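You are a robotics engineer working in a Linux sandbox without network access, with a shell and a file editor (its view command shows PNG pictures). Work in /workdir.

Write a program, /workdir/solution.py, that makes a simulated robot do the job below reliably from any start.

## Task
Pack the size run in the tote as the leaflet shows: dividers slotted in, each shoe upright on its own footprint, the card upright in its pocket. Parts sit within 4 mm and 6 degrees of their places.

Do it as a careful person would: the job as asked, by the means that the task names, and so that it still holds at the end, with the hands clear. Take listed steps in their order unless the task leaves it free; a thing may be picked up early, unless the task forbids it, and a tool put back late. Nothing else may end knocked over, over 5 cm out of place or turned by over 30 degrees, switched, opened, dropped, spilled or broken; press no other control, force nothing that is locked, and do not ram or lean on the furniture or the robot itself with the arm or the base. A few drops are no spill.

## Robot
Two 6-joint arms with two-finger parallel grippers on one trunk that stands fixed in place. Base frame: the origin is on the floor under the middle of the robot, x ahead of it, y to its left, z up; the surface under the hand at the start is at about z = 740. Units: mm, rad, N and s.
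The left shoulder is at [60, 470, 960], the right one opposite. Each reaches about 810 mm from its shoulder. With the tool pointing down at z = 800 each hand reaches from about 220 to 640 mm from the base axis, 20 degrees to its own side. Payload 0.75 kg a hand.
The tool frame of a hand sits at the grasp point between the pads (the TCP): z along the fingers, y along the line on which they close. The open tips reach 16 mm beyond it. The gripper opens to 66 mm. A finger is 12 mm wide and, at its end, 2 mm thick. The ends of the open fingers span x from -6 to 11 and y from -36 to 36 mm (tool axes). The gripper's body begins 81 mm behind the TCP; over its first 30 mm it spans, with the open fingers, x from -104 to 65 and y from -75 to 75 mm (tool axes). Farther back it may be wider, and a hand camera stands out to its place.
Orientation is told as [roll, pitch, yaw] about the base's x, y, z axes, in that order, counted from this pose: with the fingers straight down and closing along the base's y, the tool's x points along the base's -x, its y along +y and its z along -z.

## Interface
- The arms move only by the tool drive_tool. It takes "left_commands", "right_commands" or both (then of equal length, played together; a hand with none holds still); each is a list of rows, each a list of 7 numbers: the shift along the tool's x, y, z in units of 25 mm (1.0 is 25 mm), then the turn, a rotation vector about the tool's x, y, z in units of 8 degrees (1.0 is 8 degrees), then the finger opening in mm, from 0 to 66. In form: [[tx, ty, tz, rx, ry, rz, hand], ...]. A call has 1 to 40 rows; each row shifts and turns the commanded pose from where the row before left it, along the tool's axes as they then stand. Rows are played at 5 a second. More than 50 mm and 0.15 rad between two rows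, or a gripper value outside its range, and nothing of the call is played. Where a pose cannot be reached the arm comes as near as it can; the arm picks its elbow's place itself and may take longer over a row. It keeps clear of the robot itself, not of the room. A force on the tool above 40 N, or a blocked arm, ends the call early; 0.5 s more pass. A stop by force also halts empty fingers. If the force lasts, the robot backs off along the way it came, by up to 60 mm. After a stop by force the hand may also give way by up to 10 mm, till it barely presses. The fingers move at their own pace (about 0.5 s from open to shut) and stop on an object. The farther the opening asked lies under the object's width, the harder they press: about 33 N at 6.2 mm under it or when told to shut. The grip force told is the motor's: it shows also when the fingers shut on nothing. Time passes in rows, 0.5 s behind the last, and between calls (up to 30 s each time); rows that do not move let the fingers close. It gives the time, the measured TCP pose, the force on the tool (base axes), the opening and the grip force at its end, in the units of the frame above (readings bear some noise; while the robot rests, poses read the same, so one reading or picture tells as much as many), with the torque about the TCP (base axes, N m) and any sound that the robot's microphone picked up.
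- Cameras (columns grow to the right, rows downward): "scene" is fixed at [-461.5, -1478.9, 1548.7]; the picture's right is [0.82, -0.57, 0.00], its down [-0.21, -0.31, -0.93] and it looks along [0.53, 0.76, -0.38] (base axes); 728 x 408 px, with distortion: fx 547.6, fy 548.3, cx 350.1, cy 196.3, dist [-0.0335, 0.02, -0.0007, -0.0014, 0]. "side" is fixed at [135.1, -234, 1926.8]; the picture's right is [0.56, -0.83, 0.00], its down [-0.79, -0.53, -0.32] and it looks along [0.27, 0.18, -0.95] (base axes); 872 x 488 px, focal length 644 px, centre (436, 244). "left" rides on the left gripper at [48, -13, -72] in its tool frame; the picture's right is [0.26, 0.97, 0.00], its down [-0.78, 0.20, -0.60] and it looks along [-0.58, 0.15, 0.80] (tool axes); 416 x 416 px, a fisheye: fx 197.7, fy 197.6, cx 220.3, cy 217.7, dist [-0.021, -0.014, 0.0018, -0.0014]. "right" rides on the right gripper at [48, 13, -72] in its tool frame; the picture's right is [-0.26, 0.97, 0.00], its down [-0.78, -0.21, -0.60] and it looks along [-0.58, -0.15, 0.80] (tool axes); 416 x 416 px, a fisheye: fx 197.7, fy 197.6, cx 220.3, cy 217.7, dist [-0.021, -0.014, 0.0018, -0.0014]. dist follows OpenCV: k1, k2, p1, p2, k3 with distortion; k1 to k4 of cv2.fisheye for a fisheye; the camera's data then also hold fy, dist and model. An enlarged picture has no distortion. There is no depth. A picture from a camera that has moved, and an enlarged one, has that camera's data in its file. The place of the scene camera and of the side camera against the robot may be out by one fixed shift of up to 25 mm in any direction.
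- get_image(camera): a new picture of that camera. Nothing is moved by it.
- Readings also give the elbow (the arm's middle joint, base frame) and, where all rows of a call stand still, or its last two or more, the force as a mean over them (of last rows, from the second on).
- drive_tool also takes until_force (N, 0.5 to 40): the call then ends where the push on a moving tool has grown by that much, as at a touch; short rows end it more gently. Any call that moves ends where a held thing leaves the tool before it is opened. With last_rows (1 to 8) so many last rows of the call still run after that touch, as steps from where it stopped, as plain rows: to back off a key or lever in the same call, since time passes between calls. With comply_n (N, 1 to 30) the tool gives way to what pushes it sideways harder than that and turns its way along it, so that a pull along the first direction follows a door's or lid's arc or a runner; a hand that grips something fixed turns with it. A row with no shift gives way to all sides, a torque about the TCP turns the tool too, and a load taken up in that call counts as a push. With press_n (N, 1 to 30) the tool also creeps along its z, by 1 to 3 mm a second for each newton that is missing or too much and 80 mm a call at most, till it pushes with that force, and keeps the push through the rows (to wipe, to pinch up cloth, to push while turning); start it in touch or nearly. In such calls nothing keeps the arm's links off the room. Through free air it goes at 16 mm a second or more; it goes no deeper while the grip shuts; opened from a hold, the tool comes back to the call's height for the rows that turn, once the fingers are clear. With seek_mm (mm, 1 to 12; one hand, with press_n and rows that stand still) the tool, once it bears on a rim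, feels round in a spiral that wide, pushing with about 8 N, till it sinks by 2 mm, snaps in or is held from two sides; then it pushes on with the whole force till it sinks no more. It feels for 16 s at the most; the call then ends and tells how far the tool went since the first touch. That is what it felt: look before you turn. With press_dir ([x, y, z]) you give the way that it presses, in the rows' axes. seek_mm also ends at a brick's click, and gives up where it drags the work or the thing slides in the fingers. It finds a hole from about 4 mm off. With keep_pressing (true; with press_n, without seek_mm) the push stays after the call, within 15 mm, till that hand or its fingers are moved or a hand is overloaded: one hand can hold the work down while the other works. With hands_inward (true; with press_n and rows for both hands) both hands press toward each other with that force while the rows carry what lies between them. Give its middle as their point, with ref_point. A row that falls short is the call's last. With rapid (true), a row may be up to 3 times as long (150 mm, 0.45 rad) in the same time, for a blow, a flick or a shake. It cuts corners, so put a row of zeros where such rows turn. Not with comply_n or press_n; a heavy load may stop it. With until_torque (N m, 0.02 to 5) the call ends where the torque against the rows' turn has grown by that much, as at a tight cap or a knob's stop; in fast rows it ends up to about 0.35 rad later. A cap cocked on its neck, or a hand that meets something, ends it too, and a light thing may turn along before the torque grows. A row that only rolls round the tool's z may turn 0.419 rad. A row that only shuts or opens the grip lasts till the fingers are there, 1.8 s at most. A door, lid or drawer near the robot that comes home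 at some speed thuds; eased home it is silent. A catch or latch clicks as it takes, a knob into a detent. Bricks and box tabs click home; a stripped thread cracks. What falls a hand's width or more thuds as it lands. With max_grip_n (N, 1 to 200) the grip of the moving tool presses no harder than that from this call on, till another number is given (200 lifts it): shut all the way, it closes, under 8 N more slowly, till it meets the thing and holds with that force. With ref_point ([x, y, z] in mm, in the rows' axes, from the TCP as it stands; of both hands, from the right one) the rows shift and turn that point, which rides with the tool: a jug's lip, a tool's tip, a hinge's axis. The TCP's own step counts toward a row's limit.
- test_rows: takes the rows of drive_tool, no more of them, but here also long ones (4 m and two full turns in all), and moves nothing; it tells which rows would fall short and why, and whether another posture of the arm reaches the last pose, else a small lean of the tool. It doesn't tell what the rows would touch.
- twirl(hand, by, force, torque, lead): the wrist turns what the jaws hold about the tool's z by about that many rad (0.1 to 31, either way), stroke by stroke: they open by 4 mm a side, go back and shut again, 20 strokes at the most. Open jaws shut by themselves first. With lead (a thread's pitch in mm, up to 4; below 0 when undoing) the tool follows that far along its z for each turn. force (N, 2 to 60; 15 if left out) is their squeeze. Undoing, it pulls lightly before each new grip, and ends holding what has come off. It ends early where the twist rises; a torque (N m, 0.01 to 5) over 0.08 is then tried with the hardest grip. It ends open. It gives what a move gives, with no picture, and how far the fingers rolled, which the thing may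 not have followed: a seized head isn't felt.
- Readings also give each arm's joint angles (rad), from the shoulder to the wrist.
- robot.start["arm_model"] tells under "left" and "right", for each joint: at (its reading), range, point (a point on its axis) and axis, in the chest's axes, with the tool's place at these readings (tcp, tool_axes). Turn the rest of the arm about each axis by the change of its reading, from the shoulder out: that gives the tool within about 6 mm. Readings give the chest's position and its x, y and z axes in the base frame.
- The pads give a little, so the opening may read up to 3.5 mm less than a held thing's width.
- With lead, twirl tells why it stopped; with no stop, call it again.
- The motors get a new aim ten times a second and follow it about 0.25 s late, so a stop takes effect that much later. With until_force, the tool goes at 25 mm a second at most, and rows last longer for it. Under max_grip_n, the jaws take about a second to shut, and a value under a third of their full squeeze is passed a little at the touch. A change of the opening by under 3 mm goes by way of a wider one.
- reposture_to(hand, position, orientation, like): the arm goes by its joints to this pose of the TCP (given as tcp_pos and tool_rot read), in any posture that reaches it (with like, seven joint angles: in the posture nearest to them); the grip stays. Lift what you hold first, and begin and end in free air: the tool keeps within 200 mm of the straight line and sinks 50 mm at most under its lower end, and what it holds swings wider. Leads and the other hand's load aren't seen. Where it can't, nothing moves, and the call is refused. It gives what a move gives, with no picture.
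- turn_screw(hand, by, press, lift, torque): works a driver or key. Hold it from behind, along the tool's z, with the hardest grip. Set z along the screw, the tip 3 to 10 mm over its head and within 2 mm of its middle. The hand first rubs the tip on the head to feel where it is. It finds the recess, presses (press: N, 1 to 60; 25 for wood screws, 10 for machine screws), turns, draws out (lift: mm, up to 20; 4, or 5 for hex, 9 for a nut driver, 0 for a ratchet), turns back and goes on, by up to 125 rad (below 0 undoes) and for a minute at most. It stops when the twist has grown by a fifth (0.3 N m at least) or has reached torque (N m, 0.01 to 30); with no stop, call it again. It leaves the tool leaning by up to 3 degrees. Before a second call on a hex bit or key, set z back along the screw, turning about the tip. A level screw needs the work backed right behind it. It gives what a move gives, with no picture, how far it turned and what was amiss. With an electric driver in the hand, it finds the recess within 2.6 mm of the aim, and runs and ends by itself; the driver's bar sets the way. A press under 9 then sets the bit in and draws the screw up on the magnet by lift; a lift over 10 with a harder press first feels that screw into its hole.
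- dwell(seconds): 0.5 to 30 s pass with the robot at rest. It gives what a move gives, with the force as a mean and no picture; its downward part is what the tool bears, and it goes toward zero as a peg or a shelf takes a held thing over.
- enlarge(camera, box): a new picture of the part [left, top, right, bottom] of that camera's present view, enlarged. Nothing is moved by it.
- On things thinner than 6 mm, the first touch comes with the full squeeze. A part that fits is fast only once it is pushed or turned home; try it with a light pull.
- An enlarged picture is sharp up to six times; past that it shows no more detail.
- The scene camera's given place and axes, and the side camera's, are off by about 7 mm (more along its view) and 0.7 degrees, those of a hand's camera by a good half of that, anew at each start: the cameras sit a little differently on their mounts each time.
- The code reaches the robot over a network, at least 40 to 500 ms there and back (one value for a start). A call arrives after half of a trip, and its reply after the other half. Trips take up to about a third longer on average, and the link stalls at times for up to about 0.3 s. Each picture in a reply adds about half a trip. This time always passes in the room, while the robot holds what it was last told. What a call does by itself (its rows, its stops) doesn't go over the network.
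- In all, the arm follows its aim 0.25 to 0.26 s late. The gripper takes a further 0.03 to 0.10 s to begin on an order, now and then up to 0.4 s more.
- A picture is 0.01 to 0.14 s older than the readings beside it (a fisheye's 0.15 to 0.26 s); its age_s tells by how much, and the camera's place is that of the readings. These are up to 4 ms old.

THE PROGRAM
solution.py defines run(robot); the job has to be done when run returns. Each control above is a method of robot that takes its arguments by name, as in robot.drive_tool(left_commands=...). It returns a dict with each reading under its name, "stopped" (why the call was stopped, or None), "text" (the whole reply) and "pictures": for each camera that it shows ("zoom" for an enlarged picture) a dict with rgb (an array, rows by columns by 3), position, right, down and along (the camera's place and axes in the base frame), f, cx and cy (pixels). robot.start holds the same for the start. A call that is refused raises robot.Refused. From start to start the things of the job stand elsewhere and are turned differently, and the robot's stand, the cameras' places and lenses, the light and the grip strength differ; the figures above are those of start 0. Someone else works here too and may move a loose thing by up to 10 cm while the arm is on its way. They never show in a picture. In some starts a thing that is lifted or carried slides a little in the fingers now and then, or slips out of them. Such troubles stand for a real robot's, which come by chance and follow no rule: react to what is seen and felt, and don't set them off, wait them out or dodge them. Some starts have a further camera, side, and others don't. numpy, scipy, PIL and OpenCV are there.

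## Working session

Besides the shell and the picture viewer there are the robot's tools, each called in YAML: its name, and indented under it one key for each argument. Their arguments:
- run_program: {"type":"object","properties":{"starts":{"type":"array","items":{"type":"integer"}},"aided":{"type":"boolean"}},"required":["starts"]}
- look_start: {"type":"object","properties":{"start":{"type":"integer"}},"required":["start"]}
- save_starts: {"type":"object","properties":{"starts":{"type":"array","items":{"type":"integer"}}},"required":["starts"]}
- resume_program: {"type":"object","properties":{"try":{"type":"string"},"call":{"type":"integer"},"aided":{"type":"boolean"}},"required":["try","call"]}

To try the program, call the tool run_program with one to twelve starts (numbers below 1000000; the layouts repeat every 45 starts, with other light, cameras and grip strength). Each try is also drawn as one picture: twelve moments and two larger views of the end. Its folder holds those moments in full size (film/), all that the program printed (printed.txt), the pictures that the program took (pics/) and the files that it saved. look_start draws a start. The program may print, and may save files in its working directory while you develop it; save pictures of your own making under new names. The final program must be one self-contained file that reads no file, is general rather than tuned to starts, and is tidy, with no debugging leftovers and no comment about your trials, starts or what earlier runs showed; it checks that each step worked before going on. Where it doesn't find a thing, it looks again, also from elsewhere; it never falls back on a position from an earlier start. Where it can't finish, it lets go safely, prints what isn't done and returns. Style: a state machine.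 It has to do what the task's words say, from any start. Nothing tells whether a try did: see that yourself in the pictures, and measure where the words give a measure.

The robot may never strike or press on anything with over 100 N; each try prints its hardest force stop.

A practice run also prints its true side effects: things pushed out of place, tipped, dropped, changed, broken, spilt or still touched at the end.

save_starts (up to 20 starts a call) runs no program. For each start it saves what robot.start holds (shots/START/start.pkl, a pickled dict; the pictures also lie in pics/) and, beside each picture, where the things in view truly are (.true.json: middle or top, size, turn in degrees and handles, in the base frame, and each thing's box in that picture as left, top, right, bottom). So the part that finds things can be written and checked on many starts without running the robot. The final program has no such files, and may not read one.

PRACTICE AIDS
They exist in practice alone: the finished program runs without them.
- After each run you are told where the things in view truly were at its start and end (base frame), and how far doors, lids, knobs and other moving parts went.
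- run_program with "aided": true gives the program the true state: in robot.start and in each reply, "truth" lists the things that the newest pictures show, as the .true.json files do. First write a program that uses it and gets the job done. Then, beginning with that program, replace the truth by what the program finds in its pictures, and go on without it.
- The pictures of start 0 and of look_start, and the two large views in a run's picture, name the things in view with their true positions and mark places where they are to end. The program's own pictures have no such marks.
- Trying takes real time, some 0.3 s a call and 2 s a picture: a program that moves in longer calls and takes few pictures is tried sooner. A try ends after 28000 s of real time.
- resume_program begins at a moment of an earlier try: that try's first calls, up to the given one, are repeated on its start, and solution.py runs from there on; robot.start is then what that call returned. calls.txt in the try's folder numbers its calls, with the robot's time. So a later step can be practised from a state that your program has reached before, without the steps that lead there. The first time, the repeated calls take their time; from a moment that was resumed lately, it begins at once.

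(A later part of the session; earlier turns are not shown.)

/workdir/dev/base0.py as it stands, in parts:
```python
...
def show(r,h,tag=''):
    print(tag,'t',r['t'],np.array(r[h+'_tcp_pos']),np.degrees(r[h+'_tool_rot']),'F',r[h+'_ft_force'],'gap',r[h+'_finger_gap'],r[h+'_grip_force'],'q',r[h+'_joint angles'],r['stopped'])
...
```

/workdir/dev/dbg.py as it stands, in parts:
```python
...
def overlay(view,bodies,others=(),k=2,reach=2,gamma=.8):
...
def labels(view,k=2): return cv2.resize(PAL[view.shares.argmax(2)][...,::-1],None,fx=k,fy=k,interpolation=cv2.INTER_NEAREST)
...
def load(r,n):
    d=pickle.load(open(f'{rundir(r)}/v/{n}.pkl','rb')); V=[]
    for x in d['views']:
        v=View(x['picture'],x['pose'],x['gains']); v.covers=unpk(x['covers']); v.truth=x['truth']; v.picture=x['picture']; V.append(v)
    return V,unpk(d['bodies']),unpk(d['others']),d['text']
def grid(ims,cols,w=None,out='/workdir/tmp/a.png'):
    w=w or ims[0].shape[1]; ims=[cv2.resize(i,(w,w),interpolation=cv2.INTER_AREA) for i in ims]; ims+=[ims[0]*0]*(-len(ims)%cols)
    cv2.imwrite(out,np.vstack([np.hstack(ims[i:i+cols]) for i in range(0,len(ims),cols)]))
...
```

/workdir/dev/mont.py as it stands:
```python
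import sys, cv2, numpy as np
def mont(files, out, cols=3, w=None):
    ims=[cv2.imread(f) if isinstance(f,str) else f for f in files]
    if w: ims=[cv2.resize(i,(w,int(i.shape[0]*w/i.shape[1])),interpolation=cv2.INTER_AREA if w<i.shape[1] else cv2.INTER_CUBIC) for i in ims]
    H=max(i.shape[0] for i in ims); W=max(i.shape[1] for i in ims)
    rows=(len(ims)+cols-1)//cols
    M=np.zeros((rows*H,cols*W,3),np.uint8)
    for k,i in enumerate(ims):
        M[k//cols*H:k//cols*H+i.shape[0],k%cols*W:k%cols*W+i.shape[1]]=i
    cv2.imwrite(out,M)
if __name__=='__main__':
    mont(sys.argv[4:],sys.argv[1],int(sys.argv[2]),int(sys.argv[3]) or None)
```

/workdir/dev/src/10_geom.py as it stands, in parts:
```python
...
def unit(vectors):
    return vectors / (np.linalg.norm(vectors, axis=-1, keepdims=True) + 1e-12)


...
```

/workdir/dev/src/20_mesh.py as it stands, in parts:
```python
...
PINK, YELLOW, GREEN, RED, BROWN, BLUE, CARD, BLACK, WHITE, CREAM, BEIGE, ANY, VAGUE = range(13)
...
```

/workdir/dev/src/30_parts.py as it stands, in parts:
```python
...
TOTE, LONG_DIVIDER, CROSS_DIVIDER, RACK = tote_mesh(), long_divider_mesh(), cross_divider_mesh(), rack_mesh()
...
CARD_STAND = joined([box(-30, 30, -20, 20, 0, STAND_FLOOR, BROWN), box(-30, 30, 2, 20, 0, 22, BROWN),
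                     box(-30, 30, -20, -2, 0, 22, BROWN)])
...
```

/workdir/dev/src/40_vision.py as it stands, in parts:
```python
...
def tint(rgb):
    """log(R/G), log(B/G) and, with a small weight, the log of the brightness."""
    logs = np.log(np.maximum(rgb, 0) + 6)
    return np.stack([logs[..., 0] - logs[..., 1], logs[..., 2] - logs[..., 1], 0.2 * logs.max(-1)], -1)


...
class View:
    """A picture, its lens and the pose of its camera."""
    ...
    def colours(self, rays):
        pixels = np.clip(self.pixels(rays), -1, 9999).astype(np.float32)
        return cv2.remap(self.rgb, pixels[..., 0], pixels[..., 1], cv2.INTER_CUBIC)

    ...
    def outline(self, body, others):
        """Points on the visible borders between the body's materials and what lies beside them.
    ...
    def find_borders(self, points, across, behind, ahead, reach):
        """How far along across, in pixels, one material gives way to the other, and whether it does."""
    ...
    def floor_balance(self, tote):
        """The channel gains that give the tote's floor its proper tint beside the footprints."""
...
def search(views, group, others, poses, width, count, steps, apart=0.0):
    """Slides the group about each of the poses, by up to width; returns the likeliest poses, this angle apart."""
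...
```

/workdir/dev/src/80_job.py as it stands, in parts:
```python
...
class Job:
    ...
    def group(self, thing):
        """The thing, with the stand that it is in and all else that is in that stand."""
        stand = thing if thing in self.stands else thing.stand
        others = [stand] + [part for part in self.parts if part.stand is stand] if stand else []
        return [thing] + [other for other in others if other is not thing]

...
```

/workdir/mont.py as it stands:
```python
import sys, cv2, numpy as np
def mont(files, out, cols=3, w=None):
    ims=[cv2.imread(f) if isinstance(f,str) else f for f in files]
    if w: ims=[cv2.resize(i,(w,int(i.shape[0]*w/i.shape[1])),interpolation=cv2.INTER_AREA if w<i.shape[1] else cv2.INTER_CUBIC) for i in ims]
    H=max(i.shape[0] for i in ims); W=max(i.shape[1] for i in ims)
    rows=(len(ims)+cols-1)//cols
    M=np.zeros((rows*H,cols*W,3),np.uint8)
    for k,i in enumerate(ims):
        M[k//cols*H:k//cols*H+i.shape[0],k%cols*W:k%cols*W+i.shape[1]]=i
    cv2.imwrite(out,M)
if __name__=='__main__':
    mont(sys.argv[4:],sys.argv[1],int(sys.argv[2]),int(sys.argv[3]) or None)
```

View /workdir/tmp/a.png

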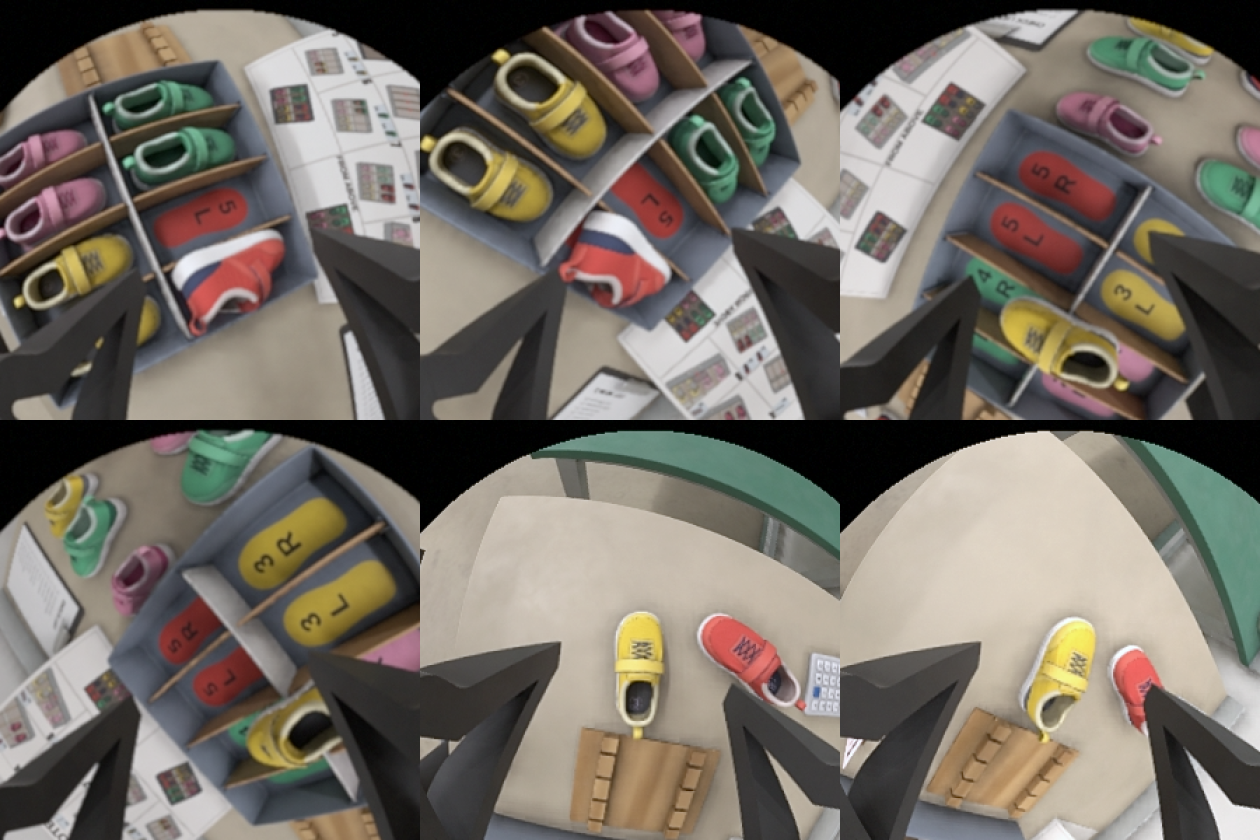

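```bash
cd /workdir && for s in 0 2 3 7; do echo "--- $s"; grep 'plan 0\|TROUBLE.*held\|  load' runs/022_start$s/log.txt | python3 -c "
import sys,re
o=''
for l in sys.stdin:
    if 'plan 0' in l: o+='\n'+re.sub(r'\s+',' ',l.split()[0]+l.split('plan 0')[1].split('->')[0]).replace(' shoe','').replace('flip 0','')
    elif 'held' in l: o+=' SLIP'
    else:
        v=[float(x) for x in re.search(r'\[(.*?)\]',l).group(1).split()]; o+=' | %.1f %.1f'%(sum(x*x for x in v[:3])**.5,sum(x*x for x in v[3:])**.5)
print(o)"; done
```

```text
--- 0

117 right divider [left at [-26. 0. 42.] pitch 30 roll 0 flip 1  | 1.6 0.3 | 3.2 0.3 | 0.5 0.1 | 1.5 0.6
180 middle divider [left at [-45. 0. 42.] pitch 40 roll 0   | 2.1 0.6 | 0.7 0.1 | 1.0 0.6
233 left divider [left at [-26. 0. 42.] pitch 20 roll 0 flip 1  | 2.2 0.7 | 1.6 0.3 | 0.9 0.4
282 cross divider [left at [-26. 0. 44.] pitch 40 roll 0 flip 1  | 2.8 3.7 | 1.6 0.2 | 0.8 1.2
336 left green [right at [-19. 0. 46.] pitch 10 roll 0   | 5.5 0.8 | 0.8 0.6
377 left green [left at [-19. 0. 46.] pitch 15 roll 0  
388 left green [left at [-19. 0. 50.] pitch 15 roll -4  
399 left green [left at [-19. 0. 50.] pitch 15 roll -4  
454 left green [left at [-19. 0. 46.] pitch 10 roll -4  
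513 left green [left at [-19. 0. 46.] pitch 15 roll 0  
563 left green [left at [-19. 0. 46.] pitch 10 roll 0 flip 1  SLIP
586 left green [left at [-19. 0. 50.] pitch 15 roll 0  
640 left green [left at [-19. 0. 46.] pitch 20 roll 0  
690 left green [left at [-19. 0. 46.] pitch 15 roll 0  
--- 2

120 right divider [left at [-26. 0. 42.] pitch 30 roll 0 flip 1  | 1.4 0.9 | 2.0 0.2 | 0.7 0.2 | 1.3 0.1
181 middle divider [left at [-26. 0. 42.] pitch 30 roll 0 flip 1  | 1.3 0.3 | 1.4 0.6 | 0.6 0.1 | 0.9 0.3
247 left divider [left at [-14. 0. 42.] pitch 30 roll 0 flip 1  | 6.6 1.3 | 0.2 0.2 | 0.9 0.8
306 cross divider [left at [-26. 0. 44.] pitch 40 roll 0 flip 1  | 1.1 0.8 | 1.3 0.2 | 0.7 0.9
365 left pink [right at [-17. 0. 43.] pitch 5 roll 0   | 3.6 0.9 | 6.5 1.2
416 right pink [right at [-17. 0. 39.] pitch 0 roll 0   | 0.6 0.8 | 1.3 1.1
464 left yellow [left at [-18. 0. 42.] pitch 0 roll 0   | 2.0 1.5 | 0.7 1.0
514 left yellow [right at [-18. 0. 46.] pitch 25 roll 0   | 1.9 0.7 | 1.7 0.6
559 right yellow [right at [-18. 0. 42.] pitch 0 roll 0   | 1.1 0.6 | 0.8 0.3
603 left green [right at [-19. 0. 50.] pitch 30 roll 4   | 2.0 0.6 | 1.1 0.2
649 right green [right at [-19. 0. 46.] pitch 10 roll 4   SLIP
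671 right green [right at [-19. 0. 46.] pitch 10 roll 0 flip 1 
677 right green [right at [-19. 0. 46.] pitch 10 roll 0 flip 1 
683 right green [right at [-19. 0. 46.] pitch 10 roll 0 flip 1 
689 right green [right at [-19. 0. 46.] pitch 10 roll 0 flip 1 
695 right green [right at [-19. 0. 46.] pitch 10 roll 0 flip 1 
701 right green [right at [-19. 0. 46.] pitch 10 roll 0 flip 1 
707 right green [right at [-19. 0. 46.] pitch 10 roll 0 flip 1 
713 right green [right at [-19. 0. 46.] pitch 10 roll 0 flip 1 
719 right green [right at [-19. 0. 46.] pitch 10 roll 0 flip 1 
725 right green [right at [-19. 0. 46.] pitch 10 roll 0 flip 1 
731 right green [right at [-19. 0. 46.] pitch 10 roll 0 flip 1 
--- 3

119 right divider [left at [-26. 0. 42.] pitch 40 roll 0   | 2.4 6.9 | 0.8 0.2 | 1.0 0.8
180 middle divider [left at [-14. 0. 42.] pitch 20 roll 0 flip 1  | 1.0 0.3 | 2.0 0.4 | 0.5 11.4 | 1.0 0.2 | 5.0 2.3
266 left divider [left at [-14. 0. 42.] pitch 0 roll 0 flip 1  | 3.0 1.2 | 1.2 0.2 | 3.5 11.1 | 0.4 0.2 | 3.0 0.9
379 left divider [left at [-14. 0. 42.] pitch 0 roll 0 flip 1  | 3.7 0.8 | 1.3 0.2 | 1.1 0.7
431 cross divider [left at [-14. 0. 44.] pitch 20 roll 0 flip 1  | 1.8 1.0 | 0.8 0.1 | 1.3 0.6
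487 left pink [right at [-17. 0. 39.] pitch 10 roll 0   | 5.4 2.4 | 0.8 0.4
528 left pink [left at [-17. 0. 39.] pitch 5 roll 0   | 0.9 1.3 | 1.1 0.9
574 right pink [right at [-17. 0. 39.] pitch 10 roll 0   | 1.4 0.7 | 1.1 0.2
621 right pink [left at [-17. 0. 39.] pitch 10 roll 0   | 1.3 1.3 | 1.5 0.3
664 left yellow [left at [-18. 0. 42.] pitch 10 roll 0   SLIP
687 left yellow [left at [-18. 0. 42.] pitch 10 roll 0   | 1.3 0.7 | 1.5 0.7
728 right yellow [right at [-18. 0. 46.] pitch 0 roll 0  
741 right yellow [right at [-18. 0. 46.] pitch 10 roll 0   | 1.9 0.3 | 1.1 0.1
780 left green [right at [-19. 0. 46.] pitch 0 roll 0   | 2.3 0.5 | 1.1 1.3
821 left green [left at [-19. 0. 53.] pitch 35 roll 4   | 1.0 0.8 | 1.5 0.7
868 right green [right at [-19. 0. 46.] pitch -5 roll 0   | 0.6 0.1 | 0.6 0.3
916 right green [left at [-19. 0. 53.] pitch 40 roll 0   | 1.8 0.4 | 0.8 4.1
958 left red [right at [-20. 0. 56.] pitch 50 roll 4   SLIP
--- 7

118 right divider [left at [-26. 0. 42.] pitch 30 roll 0 flip 1  | 1.6 0.5 | 0.9 0.5 | 0.5 0.1 | 1.1 0.9
179 middle divider [left at [-26. 0. 42.] pitch 30 roll 0 flip 1  | 2.1 0.8 | 1.0 0.3 | 0.7 0.3 | 0.5 0.6
240 left divider [left at [-26. 0. 42.] pitch 40 roll 0   | 2.4 1.8 | 0.9 0.8 | 0.4 1.7
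298 cross divider [left at [-26. 0. 44.] pitch 50 roll 0   | 1.9 1.4 | 2.1 0.4 | 1.7 0.3
359 left yellow [left at [-18. 0. 42.] pitch 5 roll 4   | 1.1 1.5 | 0.7 0.8
404 left yellow [right at [-18. 0. 46.] pitch 20 roll 4  
454 left yellow [right at [-18. 0. 46.] pitch 15 roll 4   SLIP
477 left yellow [right at [-18. 0. 42.] pitch 10 roll 8  
521 left yellow [right at [-18. 0. 46.] pitch 10 roll 8  
572 left yellow [right at [-18. 0. 42.] pitch 10 roll 8   SLIP
602 right red [left at [-20. 0. 49.] pitch -20 roll 0 flip 1 
645 right red [left at [-20. 0. 49.] pitch -20 roll 0 flip 1 
690 right red [left at [-20. 0. 49.] pitch -20 roll 0 flip 1 
735 right red [left at [-20. 0. 49.] pitch -20 roll 0 flip 1 
```

```bash
cd /workdir && sed -n '661,665p' runs/022_start2/calls.txt | cut -c1-420; cat > solution.py <<'EOF'
import pickle, numpy as np
from scipy.spatial.transform import Rotation
def run(robot):
    R=Rotation.from_euler('xyz',robot.start['right_tool_rot']).as_matrix()@np.diag([-1,1,-1]); up=R[2]; out=[]
    def go(mm,n=1,pic=True):
        r=robot.drive_tool(right_commands=[list(up*mm/25)+[0,0,0,0]]*n); p=robot.get_image(camera='right') if pic else None
        T=[(t['centre'],t['tilt']) for t in (p or r).get('truth',[]) if t['name']=='green shoe' and t['centre'][1]<-300]
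        open('log.txt','a').write(f"{r['t']} {r['right_tcp_pos'][2]} {r['right_finger_gap']} {r['right_grip_force']} {r['right_ft_force']} {r['stopped']} {T}\n")
    go(0,2,False)
    for i in range(10): go(10)
    for i in range(8): go(0,5)
EOF
```

```text
661 970.1 s drive_tool
662 970.9 s drive_tool
663 972.2 s drive_tool
664 974.5 s drive_tool
665 975.8 s drive_tool
```

resume_program:
  try: "022_start2"
  call: 662
  aided: true

```text
start 2: the program ran to its end; ended at 999 s after 37 calls; force stops 0; side effects: runr is still touched; picture: runs/023_start2/film.png
truly, at the start (base frame, mm): brown divider middle [581.0, 133.0, 776.0], turned 0.0 degrees; brown divider middle [581.0, 169.0, 776.0], turned 0.0 degrees; brown divider middle [581.0, 205.0, 776.0], turned 0.0 degrees; white divider middle [581.0, 241.0, 776.0], turned 0.0 degrees; pink shoe middle [306.0, -430.0, 771.0], turned -82.0 degrees; pink shoe middle [548.0, -319.0, 771.0], turned -87.0 degrees; yellow shoe middle [362.0, 332.0, 773.0], turned -47.0 degrees; yellow shoe middle [525.0, -627.0, 773.0], turned -158.0 degrees; green shoe middle [333.0, -322.0, 775.0], turned -87.0 degrees; green shoe middle [547.0, -415.0, 775.0], turned 88.0 degrees; red shoe middle [363.0, -576.0, 778.0], turned -19.0 degrees; red shoe middle [609.0, 437.0, 777.0], turned -155.0 degrees; size run card middle [349.0, 160.0, 776.0], turned -105.0 degrees; grooved tote middle [441.0, -100.0, 776.0], turned -90.0 degrees; shoe strap middle [367.0, 337.0, 790.0], turned to -0.0 degrees (shut 0.0, open 110.0); shoe strap middle [341.0, -321.0, 793.0], turned to -0.0 degrees (shut 0.0, open 110.0)
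truly, at the end (base frame, mm): brown divider middle [445.0, -183.0, 774.0], turned -180.0 degrees; brown divider middle [445.0, -102.0, 774.0], turned -180.0 degrees; brown divider middle [445.0, -20.0, 774.0], turned 0.0 degrees; white divider middle [444.0, -102.0, 774.0], turned -90.0 degrees; pink shoe middle [358.0, 20.0, 775.0], turned -90.0 degrees; pink shoe middle [356.0, -62.0, 775.0], turned -90.0 degrees; yellow shoe middle [359.0, -143.0, 777.0], turned -90.0 degrees; yellow shoe middle [358.0, -223.0, 777.0], turned -90.0 degrees; green shoe middle [531.0, 18.0, 779.0], turned -90.0 degrees; green shoe middle [545.0, -416.0, 859.0], turned 88.0 degrees; red shoe middle [363.0, -576.0, 778.0], turned -19.0 degrees; red shoe middle [609.0, 437.0, 777.0], turned -155.0 degrees; size run card middle [349.0, 160.0, 776.0], turned -105.0 degrees; shoe strap middle [536.0, -415.0, 876.0], turned to -0.0 degrees (shut 0.0, open 110.0); shoe strap middle [365.0, -568.0, 796.0], turned to -0.0 degrees (shut 0.0, open 110.0); clipboard middle [780.0, -550.0, 749.0], turned -3.0 degrees
truly, parts that move: shoe strap turns from 0 (shut) to 110 (open) degrees: -0 at the start, -0 to -0 on the way, -0 at the end; shoe strap turns from 0 (shut) to 110 (open) degrees: -0 at the start, -0 to -0 on the way, -0 at the end; shoe strap turns from 0 (shut) to 110 (open) degrees: -0 at the start, -0 to -0 on the way, -0 at the end; shoe strap turns from 0 (shut) to 110 (open) degrees: -0 at the start, -0 to -0 on the way, -0 at the end; shoe strap turns from 0 (shut) to 110 (open) degrees: -0 at the start, -0 to -0 on the way, -0 at the end; shoe strap turns from 0 (shut) to 110 (open) degrees: -0 at the start, -0 to -0 on the way, -0 at the end; shoe strap turns from 0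 (shut) to 110 (open) degrees: -0 at the start, -0 to -0 on the way, -0 at the end; shoe strap turns from 0 (shut) to 110 (open) degrees: -0 at the start, -0 to -0 on the way, -0 at the end
```

```bash
cd /workdir && cat $(ls -d runs/* | tail -1)/log.txt
```

```text
972.7 794.9 45.7 33.3 [-5.3, -0.3, 3.9] None [([547.0, -415.0, 775.0], 0)]
973.5 795.6 45.7 32.8 [4.7, -0.2, -2.2] None [([544.0, -415.0, 776.0], 1)]
974.6 796.5 46.9 0.1 [5.2, 0.2, -3.8] None [([541.0, -416.0, 775.0], 0)]
975.7 805.4 46.0 32.1 [3.0, 1.1, -4.4] None [([540.0, -416.0, 784.0], 0)]
976.9 815.6 46.0 32.4 [1.3, -0.2, -5.0] None [([539.0, -416.0, 795.0], 0)]
978.0 825.6 46.0 32.6 [0.5, 0.3, -5.4] None [([540.0, -416.0, 804.0], 0)]
979.0 834.9 46.0 31.9 [1.5, 0.4, -4.9] None [([540.0, -416.0, 814.0], 0)]
980.2 845.4 46.0 32.3 [0.0, -0.2, -4.1] None [([541.0, -416.0, 824.0], 0)]
981.3 855.0 46.0 31.9 [1.7, 0.7, -5.1] None [([542.0, -416.0, 834.0], 0)]
982.4 865.8 46.0 33.1 [1.7, -0.2, -4.6] None [([542.0, -416.0, 844.0], 0)]
983.5 875.0 46.0 32.0 [0.9, 0.2, -4.6] None [([542.0, -416.0, 854.0], 0)]
985.4 876.1 46.0 31.9 [2.5, 0.9, -4.9] None [([543.0, -416.0, 855.0], 0)]
987.2 877.0 46.0 32.6 [1.4, 1.0, -3.6] None [([543.0, -416.0, 855.0], 0)]
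989.1 877.7 46.0 31.7 [2.1, 0.4, -3.6] None [([544.0, -416.0, 856.0], 0)]
991.0 878.4 46.0 32.5 [3.8, -0.5, -2.9] None [([544.0, -416.0, 857.0], 0)]
993.0 879.1 46.0 32.2 [6.2, 1.2, -2.5] None [([544.0, -416.0, 857.0], 0)]
994.9 879.7 46.0 32.1 [7.6, 1.0, -2.8] None [([544.0, -416.0, 858.0], 0)]
996.8 880.2 46.0 32.3 [4.0, 0.1, -2.8] None [([544.0, -416.0, 858.0], 0)]
998.7 880.8 46.0 31.9 [4.2, 0.7, -2.6] None [([545.0, -416.0, 859.0], 0)]
```

```bash
cd /workdir
grep -h 'refit' runs/022*/log.txt | awk '{for(i=1;i<=NF;i++) if($i ~ /^[01]\.[0-9]+$/){print $i; break}}' | sort -n | uniq -c | awk '{printf "%s:%s ",$2,$1}'; echo; grep -B1 'TROUBLE.*not where' runs/022*/log.txt | grep refit | sed 's/  */ /g' | cut -c10-220; cat dev/show.py
```

```text
0.05:1 0.07:1 0.35:1 0.37:1 0.38:1 0.4:2 0.41:3 0.42:3 0.43:4 0.44:2 0.45:5 0.46:6 0.47:2 0.48:3 0.49:6 0.5:4 0.51:2 0.52:3 0.54:2 0.57:3 0.58:1 0.59:1 0.6:5 0.62:5 0.64:2 0.65:4 0.66:3 0.67:4 0.68:6 0.69:5 0.7:5 0.71:9 0.72:3 0.73:13 0.74:16 0.75:4 0.76:4 0.77:4 0.78:4 0.79:7 0.8:4 0.81:9 0.82:9 0.83:6 0.84:6 0.85:7 0.86:13 0.87:9 0.88:6 0.89:6 0.9:8 0.91:9 0.92:5 0.93:6 0.94:7 0.95:4 0.96:3 0.97:2 0.98:1 0.99:2 
start0/log.txt-381 552s refit left green shoe 0.4 63 [-0.49 -0.57 -0.21 -0.33 0.33 -0.05] est [-86.8 40.9 39.2] 0.0 0.2 true [-85.5 40. 39. ] 0.0 0 [v70]
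start0/log.txt-392 577s refit left green shoe 0.35 53 [-2.52 0.47 2.57 0.05 -0.85 -0.25] est [-86.9 40.6 38.3] -0.3 0.7 true [-85.5 40. 39. ] 0.0 0 [v73]
start1/log.txt-334 458s refit left green shoe 0.05 13 [-3.01 -7.86 -0.04 0.02 0.43 15.71] est [-116.8 -228.2 34.6] 21.3 0.2 true [ -35.5 -242. 35. ] 3.0 0 [v65]
start13/log.txt-898 1342s refit card 0.37 41 [-0.45 0.04 -0.28 0.15 2.51 -1.06] est [-162.9 221.2 35.2] 80.5 3.1 true [-163.5 222. 36. ] -100.0 2 [v132]
start13/log.txt-909 1364s refit card 0.38 43 [ 0.39 0.2 -0.73 -0.16 0.75 0.78] est [-162.7 221.7 34.4] 80.5 3.1 true [-163.5 222. 36. ] -100.0 2 [v135]
start3/log.txt-735 1157s refit right yellow shoe 0.07 10 [14.16 10.41 0.33 -0.07 0.02 0.75] est [ 127.7 -464.9 33.5] 23.9 0.0 true [ 139.5 -413. 33. ] 26.0 0 [v104]
from dbg import *
# show.py run cols width n...
r=sys.argv[1]; r=int(r) if r.isdigit() else r; ims=[]
for n in sys.argv[4:]:
    V,B,O,t=load(r,n.rstrip('lr'))
    for v in V:
        im=labels(v) if n.endswith('l') else overlay(v,[] if n.endswith('r') else B,O); cv2.putText(im,n,(8,40),0,1.3,(255,255,255),3); ims.append(im)
grid(ims,int(sys.argv[2]),int(sys.argv[3]))
```

```bash
cd /workdir && grep 'refit' runs/022*/log.txt | grep ' 0\.4[0-9]* [0-9]' | sed 's/  */ /g' | awk '{print substr($1,10,8),$4,$5,$6,$7,$NF}' | tr '\n' ';'; cat > dev/show.py <<'EOF'
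from dbg import *
# show.py cols width run:n[l|r][.k] n ...
ims=[]
for n in sys.argv[3:]:
    if ':' in n: r,n=n.split(':')
    n,_,k=n.partition('.'); V,B,O,t=load(r,n.rstrip('lr'))
    for v in ([V[int(k)]] if k else V):
        im=labels(v) if n.endswith('l') else overlay(v,[] if n.endswith('r') else B,O); cv2.putText(im,n,(8,40),0,1.3,(255,255,255),3); ims.append(im)
grid(ims,int(sys.argv[1]),int(sys.argv[2]))
EOF
cd dev; python3 show.py 2 640 022_start0:69 70 022_start13:131 132
```

```text
start0/l left green shoe 0.4 [v70];start0/l left green shoe 0.45 [v76];start0/l left green shoe 0.44 [v82];start0/l left green shoe 0.49 [v83];start0/l left green shoe 0.58 [v86];start0/l left green shoe 0.41 [v89];start0/l left green shoe 0.48 [v90];start0/l left green shoe 0.45 [v93];start0/l left green shoe 0.43 [v95];start0/l left green shoe 0.41 [v96];start1/l left green shoe 0.05 [v65];start1/l left green shoe 0.46 [v73];start1/l left green shoe 0.43 [v74];start1/l left green shoe 0.43 [v76];start1/l left green shoe 0.45 [v77];start1/l left green shoe 0.48 [v79];start1/l left green shoe 0.47 [v80];start1/l left green shoe 0.43 [v82];start1/l left green shoe 0.49 [v83];start1/l left green shoe 0.46 [v85];start1/l left green shoe 0.49 [v86];start1/l left green shoe 0.48 [v88];start1/l left green shoe 0.46 [v89];start1/l left green shoe 0.47 [v91];start1/l left green shoe 0.49 [v92];start13/ card 0.41 46 [-0.15 [v138];start13/ card 0.4 52 [-0.19 [v139];start5/l left green shoe 0.42 [v70];start5/l left green shoe 0.49 [v71];start5/l left green shoe 0.44 [v73];start5/l left green shoe 0.46 [v74];start5/l left green shoe 0.42 [v76];start5/l left green shoe 0.46 [v77];start5/l left green shoe 0.46 [v79];start5/l left green shoe 0.45 [v82];start5/l left green shoe 0.49 [v83];start5/l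 left green shoe 0.42 [v85];start5/l left green shoe 0.45 [v86];
```

View /workdir/tmp/a.png

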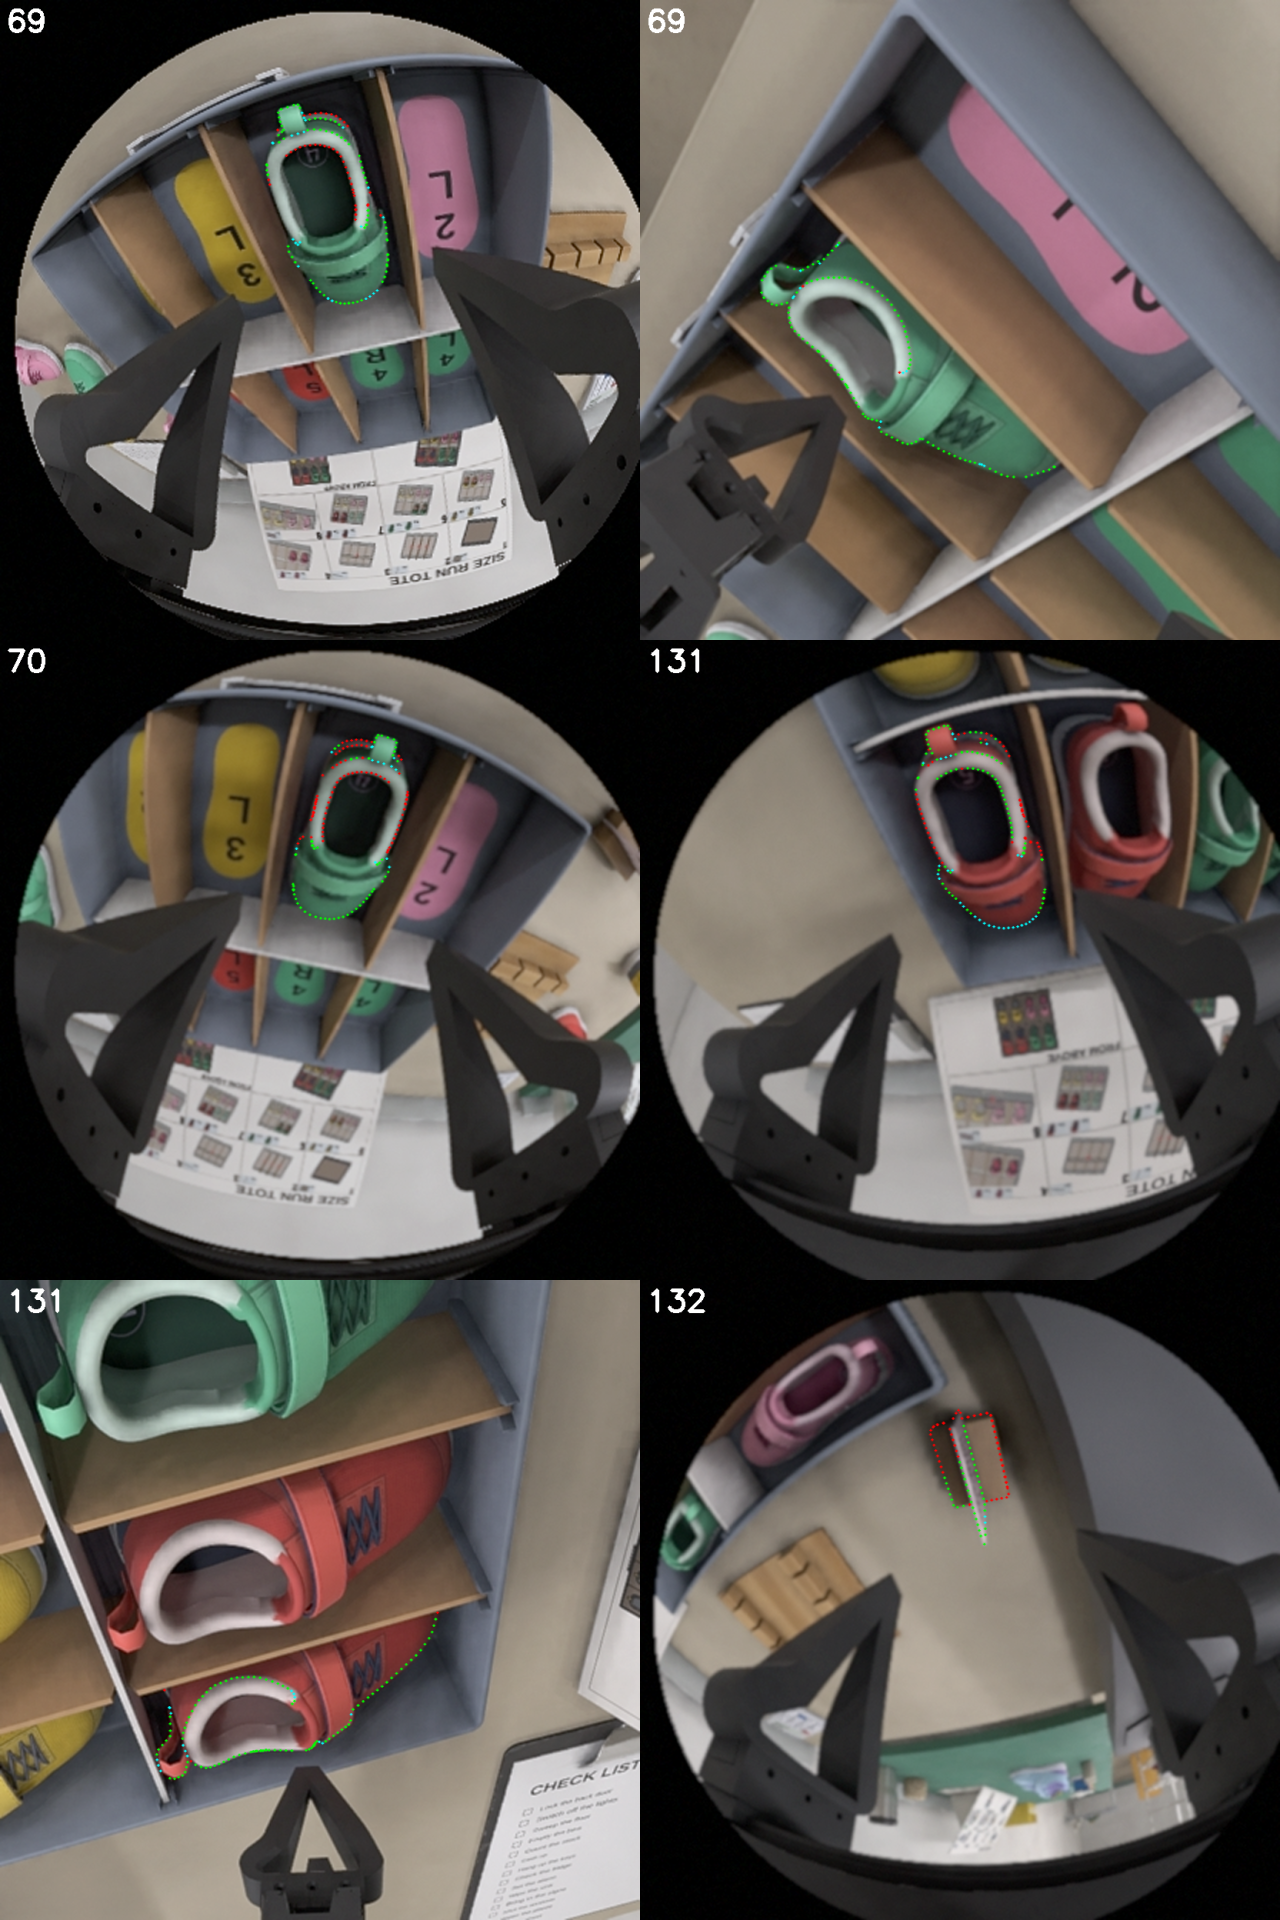

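```bash
cd /workdir/dev && cat > t25.py <<'EOF'
# per material pair: share of border points that are found, and the tints on both sides
from dbg import *
import re,collections
N='PINK YELLOW GREEN RED BROWN BLUE CARD BLACK WHITE CREAM BEIGE ANY'.split()
S=collections.defaultdict(list)
for d in sorted(glob.glob('/workdir/runs/'+sys.argv[2])):
    for l in open(d+'/log.txt'):
        m=re.search(r'\[v(\d+)\]',l)
        if m and re.search(sys.argv[1],l) and float(re.search(r' ([01]\.\d+) ',l).group(1))>.3:
            V,B,O,t=load(d.split('/')[-1],m.group(1))
            for v in V:
                for b in B:
                    if b.mesh is TOTE: continue
                    P,A,M,M2=v.outline(b,B+O)
                    if not len(P): continue
                    off,f=v.find_borders(P,A,M,M2,np.ceil(1.2*max(1,v.f/200))); T=tint(v.colours(unit(P)[:,None]+A[:,None]*np.array([-2,2])[:,None]/v.f))
                    for i in range(len(P)): S[(b.mesh is CARD_STAND,N[M[i]],N[M2[i]])].append(np.r_[f[i],f[i] and abs(off[i])<1.2*max(1,v.f/200)**.5,off[i],T[i].ravel()])
for k,a in sorted(S.items()):
    a=np.array(a)
    if len(a)>150: print(*k,len(a),a[:,:2].mean(0),np.median(a[a[:,0]>0,2]).round(2),np.median(a[:,3:],0),np.median(a[a[:,0]==0,3:],0) if a[:,0].mean()<.8 else '')
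EOF
python3 t25.py 'refit|check|load' '022_start*3'
```

```text
False BLACK CREAM 861 [0.51 0.51] -0.02 [ 0.1  -0.33  0.64  0.05 -0.19  1.  ] [ 0.14 -0.5   0.64  0.05 -0.2   1.  ]
False BLACK WHITE 1143 [0.69 0.68] -0.16 [ 0.1   0.07  0.67  0.08 -0.    0.99] [0.08 0.07 0.83 0.03 0.01 1.02]
False BLUE CREAM 319 [0.37 0.37] -0.16 [ 0.01 -0.11  0.71  0.05 -0.17  1.  ] [ 0.06 -0.2   0.65  0.05 -0.18  0.99]
False BLUE WHITE 3066 [0.54 0.53] -0.09 [-0.03  0.08  0.72  0.02  0.    1.  ] [0.05 0.02 0.64 0.04 0.   0.97]
False BROWN ANY 4536 [0.9  0.83] -0.02 [ 0.25 -0.31  0.93  0.09 -0.12  0.92] 
False BROWN BLUE 5426 [0.93 0.88] 0.03 [ 0.25 -0.28  0.92 -0.02  0.1   0.83] 
False BROWN CARD 182 [0.79 0.76] -0.0 [ 0.28 -0.21  0.85  0.08  0.05  1.05] [ 0.26 -0.19  0.7   0.09  0.03  0.98]
False BROWN WHITE 3145 [0.75 0.72] -0.14 [ 0.25 -0.29  0.83  0.04 -0.01  0.99] [ 0.19 -0.23  0.75  0.11 -0.05  0.94]
False CARD ANY 187 [0.84 0.78] -0.03 [ 0.09  0.04  1.02  0.09 -0.08  0.74] 
False CREAM ANY 760 [0.89 0.88] 0.07 [ 0.05 -0.2   1.01  0.09 -0.16  0.9 ] 
False GREEN ANY 1888 [0.98 0.81] 0.04 [-0.51 -0.26  0.95  0.02 -0.13  0.95] 
False GREEN BLUE 1264 [0.94 0.86] 0.06 [-0.5  -0.23  0.9  -0.24  0.02  0.69] 
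False GREEN BROWN 1087 [0.98 0.91] 0.04 [-0.53 -0.26  0.93  0.11 -0.33  0.8 ] 
False GREEN WHITE 4879 [0.72 0.64] -0.0 [-0.47 -0.23  0.87 -0.11 -0.05  0.99] [-0.32 -0.17  0.69 -0.11 -0.06  0.98]
False PINK ANY 812 [0.98 0.94] 0.05 [ 0.39  0.15  1.    0.13 -0.08  0.93] 
False PINK BLUE 1175 [0.91 0.86] 0.07 [0.41 0.16 0.96 0.14 0.13 0.7 ] 
False PINK BROWN 976 [0.88 0.79] 0.05 [ 0.43  0.16  0.97  0.32 -0.25  0.83] 
False PINK WHITE 3804 [0.89 0.8 ] 0.07 [0.46 0.18 0.91 0.15 0.07 0.99] 
False RED ANY 1459 [0.93 0.82] -0.03 [ 0.83 -0.08  0.98  0.12 -0.11  0.97] 
False RED BLACK 349 [0.87 0.82] 0.14 [ 0.89 -0.02  0.99  0.22  0.22  0.75] 
False RED BLUE 556 [0.92 0.78] 0.02 [ 0.8  -0.02  0.9   0.15  0.12  0.72] 
False RED BROWN 621 [0.67 0.6 ] -0.04 [ 0.83 -0.09  0.93  0.28 -0.3   0.93] [ 0.21 -0.02  0.92  0.26 -0.24  0.93]
False RED WHITE 1693 [0.85 0.75] -0.11 [ 0.78 -0.04  0.94  0.1  -0.    1.01] 
False WHITE ANY 4875 [0.87 0.82] 0.0 [ 0.03 -0.01  1.01  0.08 -0.11  0.93] 
False YELLOW ANY 1459 [0.93 0.83] -0.02 [ 0.15 -0.74  1.02  0.09 -0.17  0.97] 
False YELLOW BLACK 501 [0.86 0.78] -0.04 [ 0.17 -0.86  1.    0.08 -0.14  0.8 ] 
False YELLOW BLUE 839 [0.91 0.85] 0.03 [ 0.15 -0.69  0.95  0.03 -0.11  0.72] 
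False YELLOW BROWN 918 [0.54 0.47] -0.18 [ 0.17 -0.63  0.92  0.27 -0.34  0.84] [ 0.13 -0.25  0.87  0.25 -0.31  0.84]
False YELLOW CREAM 1585 [0.78 0.66] 0.05 [ 0.16 -0.73  0.96  0.06 -0.22  0.99] [ 0.13 -0.45  0.87  0.06 -0.2   0.97]
False YELLOW WHITE 871 [0.93 0.85] -0.08 [ 0.15 -0.68  0.98  0.03 -0.01  0.99] 
True BROWN ANY 266 [0.17 0.17] -0.25 [ 0.2  -0.22  0.83  0.1  -0.14  0.77] [ 0.2  -0.21  0.79  0.11 -0.15  0.75]
```

```bash
cd /workdir/dev && cat > t26.py <<'EOF'
from dbg import *
import re
for d in sorted(glob.glob('/workdir/runs/022*')):
    R=[];Bn=[]
    for l in open(d+'/log.txt'):
        m=re.search(r' sight .*\[v(\d+)\]',l)
        if m and len(R)<20:
            V,B,O,t=load(d.split('/')[-1],m.group(1)); v=V[0]; v=View(v.picture,v.pose,v.floor_balance(B[0]))
            P,A,M,M2=v.outline(B[0],[]); f=v.find_borders(P,A,M,M2,3)[1]; T=tint(v.colours(unit(P)[:,None]+A[:,None]*np.array([-4,4])[:,None]/v.f))
            R.append(np.r_[[np.median(T[f&(M==c),0,k]) if (f&(M==c)).any() else np.nan for c,k in ((0,0),(1,1),(2,0),(3,0))],np.median(T[f&(M<4),:,2],0)])
    print(d[-7:],np.nanmedian(R[:10],0),np.nanmedian(R[10:],0))
EOF
python3 t26.py
```

```text
_start0 [ 0.44 -1.05 -0.69  1.1   1.05  0.97] [ 0.47 -1.17 -0.7   1.11  1.03  0.95]
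_start1 [ 0.45 -1.   -0.68  1.09  1.04  0.96] [ 0.47 -1.12 -0.69  1.1   1.03  0.96]
start11 [ 0.46 -1.09 -0.69  1.11  1.05  0.97] [ 0.48 -1.15 -0.7   1.12  1.02  0.94]
start13 [ 0.46 -1.04 -0.69  1.1   1.02  0.94] [ 0.49 -1.17 -0.71  1.13  1.    0.91]
_start2 [ 0.44 -1.09 -0.68  1.09  1.06  0.98] [ 0.48 -1.15 -0.7   1.12  1.02  0.94]
_start3 [ 0.44 -1.03 -0.68  1.09  1.03  0.96] [ 0.47 -1.18 -0.69  1.11  1.03  0.95]
_start5 [ 0.47 -1.08 -0.68  1.05  1.03  0.95] [ 0.48 -1.12 -0.68  1.07  1.    0.93]
_start7 [ 0.44 -1.06 -0.69  1.1   1.04  0.97] [ 0.48 -1.19 -0.7   1.13  1.01  0.92]
```

```bash
cd /workdir && grep -A60 -m1 '== inspect' runs/022_start13/log.txt | grep 'tote\|anchor\|check\|final' | sed 's/  */ /g; s/ shoe//; s/\] \[[^]]*\] est/] est/' | cut -d' ' -f3- | cut -c1-190 | awk '/final/{printf " => %s %s %s\n",$(NF-2),$(NF-1),$NF; next} /check/{printf "%s",$0; next} {print}'; grep 'miss \[' runs/022_start13/log.txt | cut -d' ' -f5- | head -16 | tr '\n' ' '
```

```text
tote 0.63 446 [-0.01 0.66 -0. 0. 0. -0.17] 
anchor 0.56 121 [ 0.03 -2.05 0.52 -0.05 -0.04 0.11] 
anchor 0.66 82 [ 1.11 -1.85 -1.5 0.13 -0.01 0.22] 
anchor 0.58 114 [ 1.05 -0.08 0.61 0.03 -0.07 0.03] 
anchor 0.87 138 [-0.23 -0.08 0.06 -0.2 0.05 0.06] 
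check right divider 0.79 96 [ 0.38 -1.96 -8.39 0.24 0.04 0.12] est [ 0.7 -83.1 26. ] -0.0 0.3 true [ 0.5 -81. 34. ] 0.0 0 [v144] => False [8.23 0.33]
check middle divider 0.64 87 [ 0.93 -1.8 -1.57 0.05 -0.67 0.17] est [-0.3 1.6 32.4] -179.9 0.9 true [ 0.5 1. 34. ] 180.0 0 [v145] => [ 2.64 179.93]
check left divider 0.73 82 [-0.08 3.54 -3.33 -0.27 0.66 0.54] est [ 0.4 84. 31.3] 0.5 1.0 true [ 0.5 81. 34. ] 0.0 0 [v146] => False [4.14 1.11]
check cross divider 0.51 122 [-0.33 -0.06 1.13 0.64 0.27 -0.17] est [-0.8 -0.3 36. ] -90.2 0.5 true [-0.5 0. 34. ] -90.0 0 [v147] => True [2.11 0.51]
check left pink 0.71 98 [ 0.6 0.92 -0.79 -0.99 0.3 0.25] est [-86.8 123. 34.5] 0.4 0.7 true [-86.5 123. 35. ] 0.0 0 [v148] => True [2.26 0.81]
check right pink 0.54 101 [-0.05 0.29 -0.41 -0.69 0.46 0.22] est [-86.3 40.2 35.3] 1.1 0.5 true [-86.5 40. 35. ] 1.0 0 [v149] => True [0.3 1.19]
check left yellow 0.63 146 [ 0.43 2.08 -1.36 0.73 0.13 -0.16] est [-87.3 -38.6 36.3] -0.1 1.9 true [-87.5 -39. 37. ] 0.0 0 [v150] => True [3.41 1.93]
check right yellow 0.6 132 [-1.48 0.41 1.58 0.39 0.64 -0.41] est [ -87.1 -120.1 39.2] -0.0 1.0 true [ -85.5 -120. 37. ] 0.0 0 [v151] => True [2.62 0.98]
check left green 0.56 132 [-0.65 0.38 0.3 -0.23 0.2 0.96] est [ 85.2 122. 40.3] 0.8 0.6 true [ 86.5 122. 39. ] 0.0 0 [v152] => True [1.56 1.01]
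check right green 0.5 120 [-1.44 -0.95 -0.35 -2.92 1.27 2.26] est [84.9 41.3 40.5] 2.0 3.3 true [86.5 41. 39. ] 0.0 0 [v153] => True [1.92 3.87]
check left red 0.62 150 [ 0.42 1.3 -4.2 0.21 -0.4 -0.75] est [ 86.6 -39.9 37.7] -1.0 0.6 true [ 85.5 -40. 41. ] 0.0 0 [v154] => False [4.14 1.14]
check right red 0.51 137 [-0.46 0.37 0.94 -0.14 -0.04 -0.09] est [ 84.2 -121.8 42. ] -0.4 0.1 true [ 85.5 -121. 41. ] 0.0 0 [v155] => True [1.51 0.41]
check card 0.63 31 [-0.5 0.29 0.98 -0.13 -0.82 -0.22] est [-176.4 -0.1 61.2] -90.4 0.6 true [-176.5 0. 60. ] 90.0 0 [v156] => True [1.38 0.75]
tote 0.18 38 [-16.11 -7.29 -0. -0. -0. -1.47] 
anchor 0.31 24 [ 1.35 -1.11 1.53 -0.25 0.26 0.41] 
anchor 0.03 3 [-2.92 0.16 -0.46 0.04 -0.38 -0.42] 
tote 0.58 148 [ 9.51 -7.96 0. -0. -0. -1.48] 
anchor 0.49 37 [ 2.27 -3.63 -0.62 0.17 0.21 0.32] 
anchor 0.44 52 [ 2.4 2.81 4.34 -0.85 0.02 0.44] 
miss [0.5  0.21] True  miss [0.17 0.27] True  miss [0.76 0.26] True  miss [1.12 0.35] True  miss [1.61 0.5 ] True  miss [0.52 1.21] True  miss [295.41  90.49] False  miss [1.7  1.19] True  miss [1.46 0.67] True  miss [0.94 0.39] True  miss [2.85 0.72] False  miss [3.16 0.11] False  miss [1.53 0.26] True  miss [0.95 0.39] True  miss [432.16  89.91] False  miss [1.33 0.39] True  
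```

```bash
cd /workdir && awk '$1>=205 && $1<=240' runs/022_start3/log.txt | grep -v 'tote\|anchor' | sed 's/  */ /g' | cut -c1-230; awk '$1>=340 && $1<=379' runs/022_start3/log.txt | grep 'check\|miss\|load' | sed 's/  */ /g' | cut -c1-230
```

```text
206 376s load middle divider 0.94 219 [ 1.31 0.62 -1.37 0.06 -0.04 0.35] [0.2 0.08 0.18 0.11 0.12 0.08] est [ -2.2 1.9 111.8] 0.1 1.9 true [ -2.5 2. 111. ] 0.0 2 [v49]
207 379s lower 4 stray 0.5 lag 0.0 [ 0.8 -0.5 1.4] 2.0 
208 380s lower 0 stray 1.3 lag -0.3 [ 0.7 -0.7 2.7] 2.0 
210 382s level [-1. -1. 3.5] est [ 2. 0.9 96.5] -0.1 0.9 true [ 2.5 1. 98. ] 0.0 1 
211 383s lower 5 stray 1.4 lag 0.8 [-0.5 -0.5 3.1] 2.0 
212 384s lower 3 stray 1.3 lag 0.6 [-1.7 -0.2 4. ] 2.0 
213 385s lower 0 stray 2.1 lag 1.2 [-0.9 -0.6 3.7] 2.0 
214 386s lower 44 stray 2.2 lag -0.7 [-1.6 -1.3 3.9] 2.2 
215 387s lower 35 stray 2.0 lag 3.8 [-5.2 1.6 9.2] 2.0 
217 389s settle 1.0 42.1 [ 9.2 -10. -3.3] 
218 390s settle 0.7 44.5 [ 2.2 -3.5 -3.9] 
219 391s lower 36 stray 1.1 lag 2.8 [-0.1 -0.4 3.6] 2.0 
220 392s lower 29 stray 1.8 lag 3.6 [-0.6 -0.8 3.4] 2.0 
221 393s lower 24 stray 3.3 lag 5.2 [-0.9 -1. 10.7] 1.9 
223 395s settle 1.1 36.5 [ 2. -0.9 -5. ] 
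224 396s settle 1.2 35.6 [ 9.5 -10. -2.8] 
225 397s settle 1.3 35.3 [ 7.5 -9.3 -2.3] 
226 398s settle 1.0 36.0 [ 3.7 -3.7 -2.9] 
227 399s lower 27 stray 0.6 lag 2.4 [-0.1 0.8 5.5] 1.8 
228 400s lower 20 stray 1.6 lag 10.2 [-5.8 3. 15. ] 2.3 
229 402s TROUBLE the left hand meets something on its way down 
229 402s == recover middle divider 
230 404s == carry middle divider 
237 412s load middle divider 0.81 118 [ 0.47 -0.02 0.06 0.09 -11.35 -0.06] [0.16 0.08 0.39 0.1 0.23 0.07] est [ 1.8 0.9 122.5] -0.2 11.2 true [ 0.5 1. 123. ] 0.0 11 [v50]
237 412s == insert middle divider 
239 417s lower 0 stray 1.3 lag -0.5 [ 0.9 -0.4 2.5] 1.9 
373 573s load left divider 0.88 59 [ 0.02 0.2 -3.03 0.45 -0.76 0.09] [1.5 0.11 0.48 0.16 0.26 0.08] est [-1.7 80.3 31.2] -0.0 1.9 true [-0.5 81. 34. ] 0.0 1 [v60]
376 580s == check left divider 
379 582s check left divider 0.93 87 [-0.08 -0.33 -3.62 0.16 -0.76 0.27] [0.67 0.28 0.69 0.27 0.34 0.06] est [ 0.8 80.7 30.4] 0.1 0.8 true [-0.5 82. 34. ] 0.0 0 [v61]
379 582s miss [3.64 0.82] False 
```

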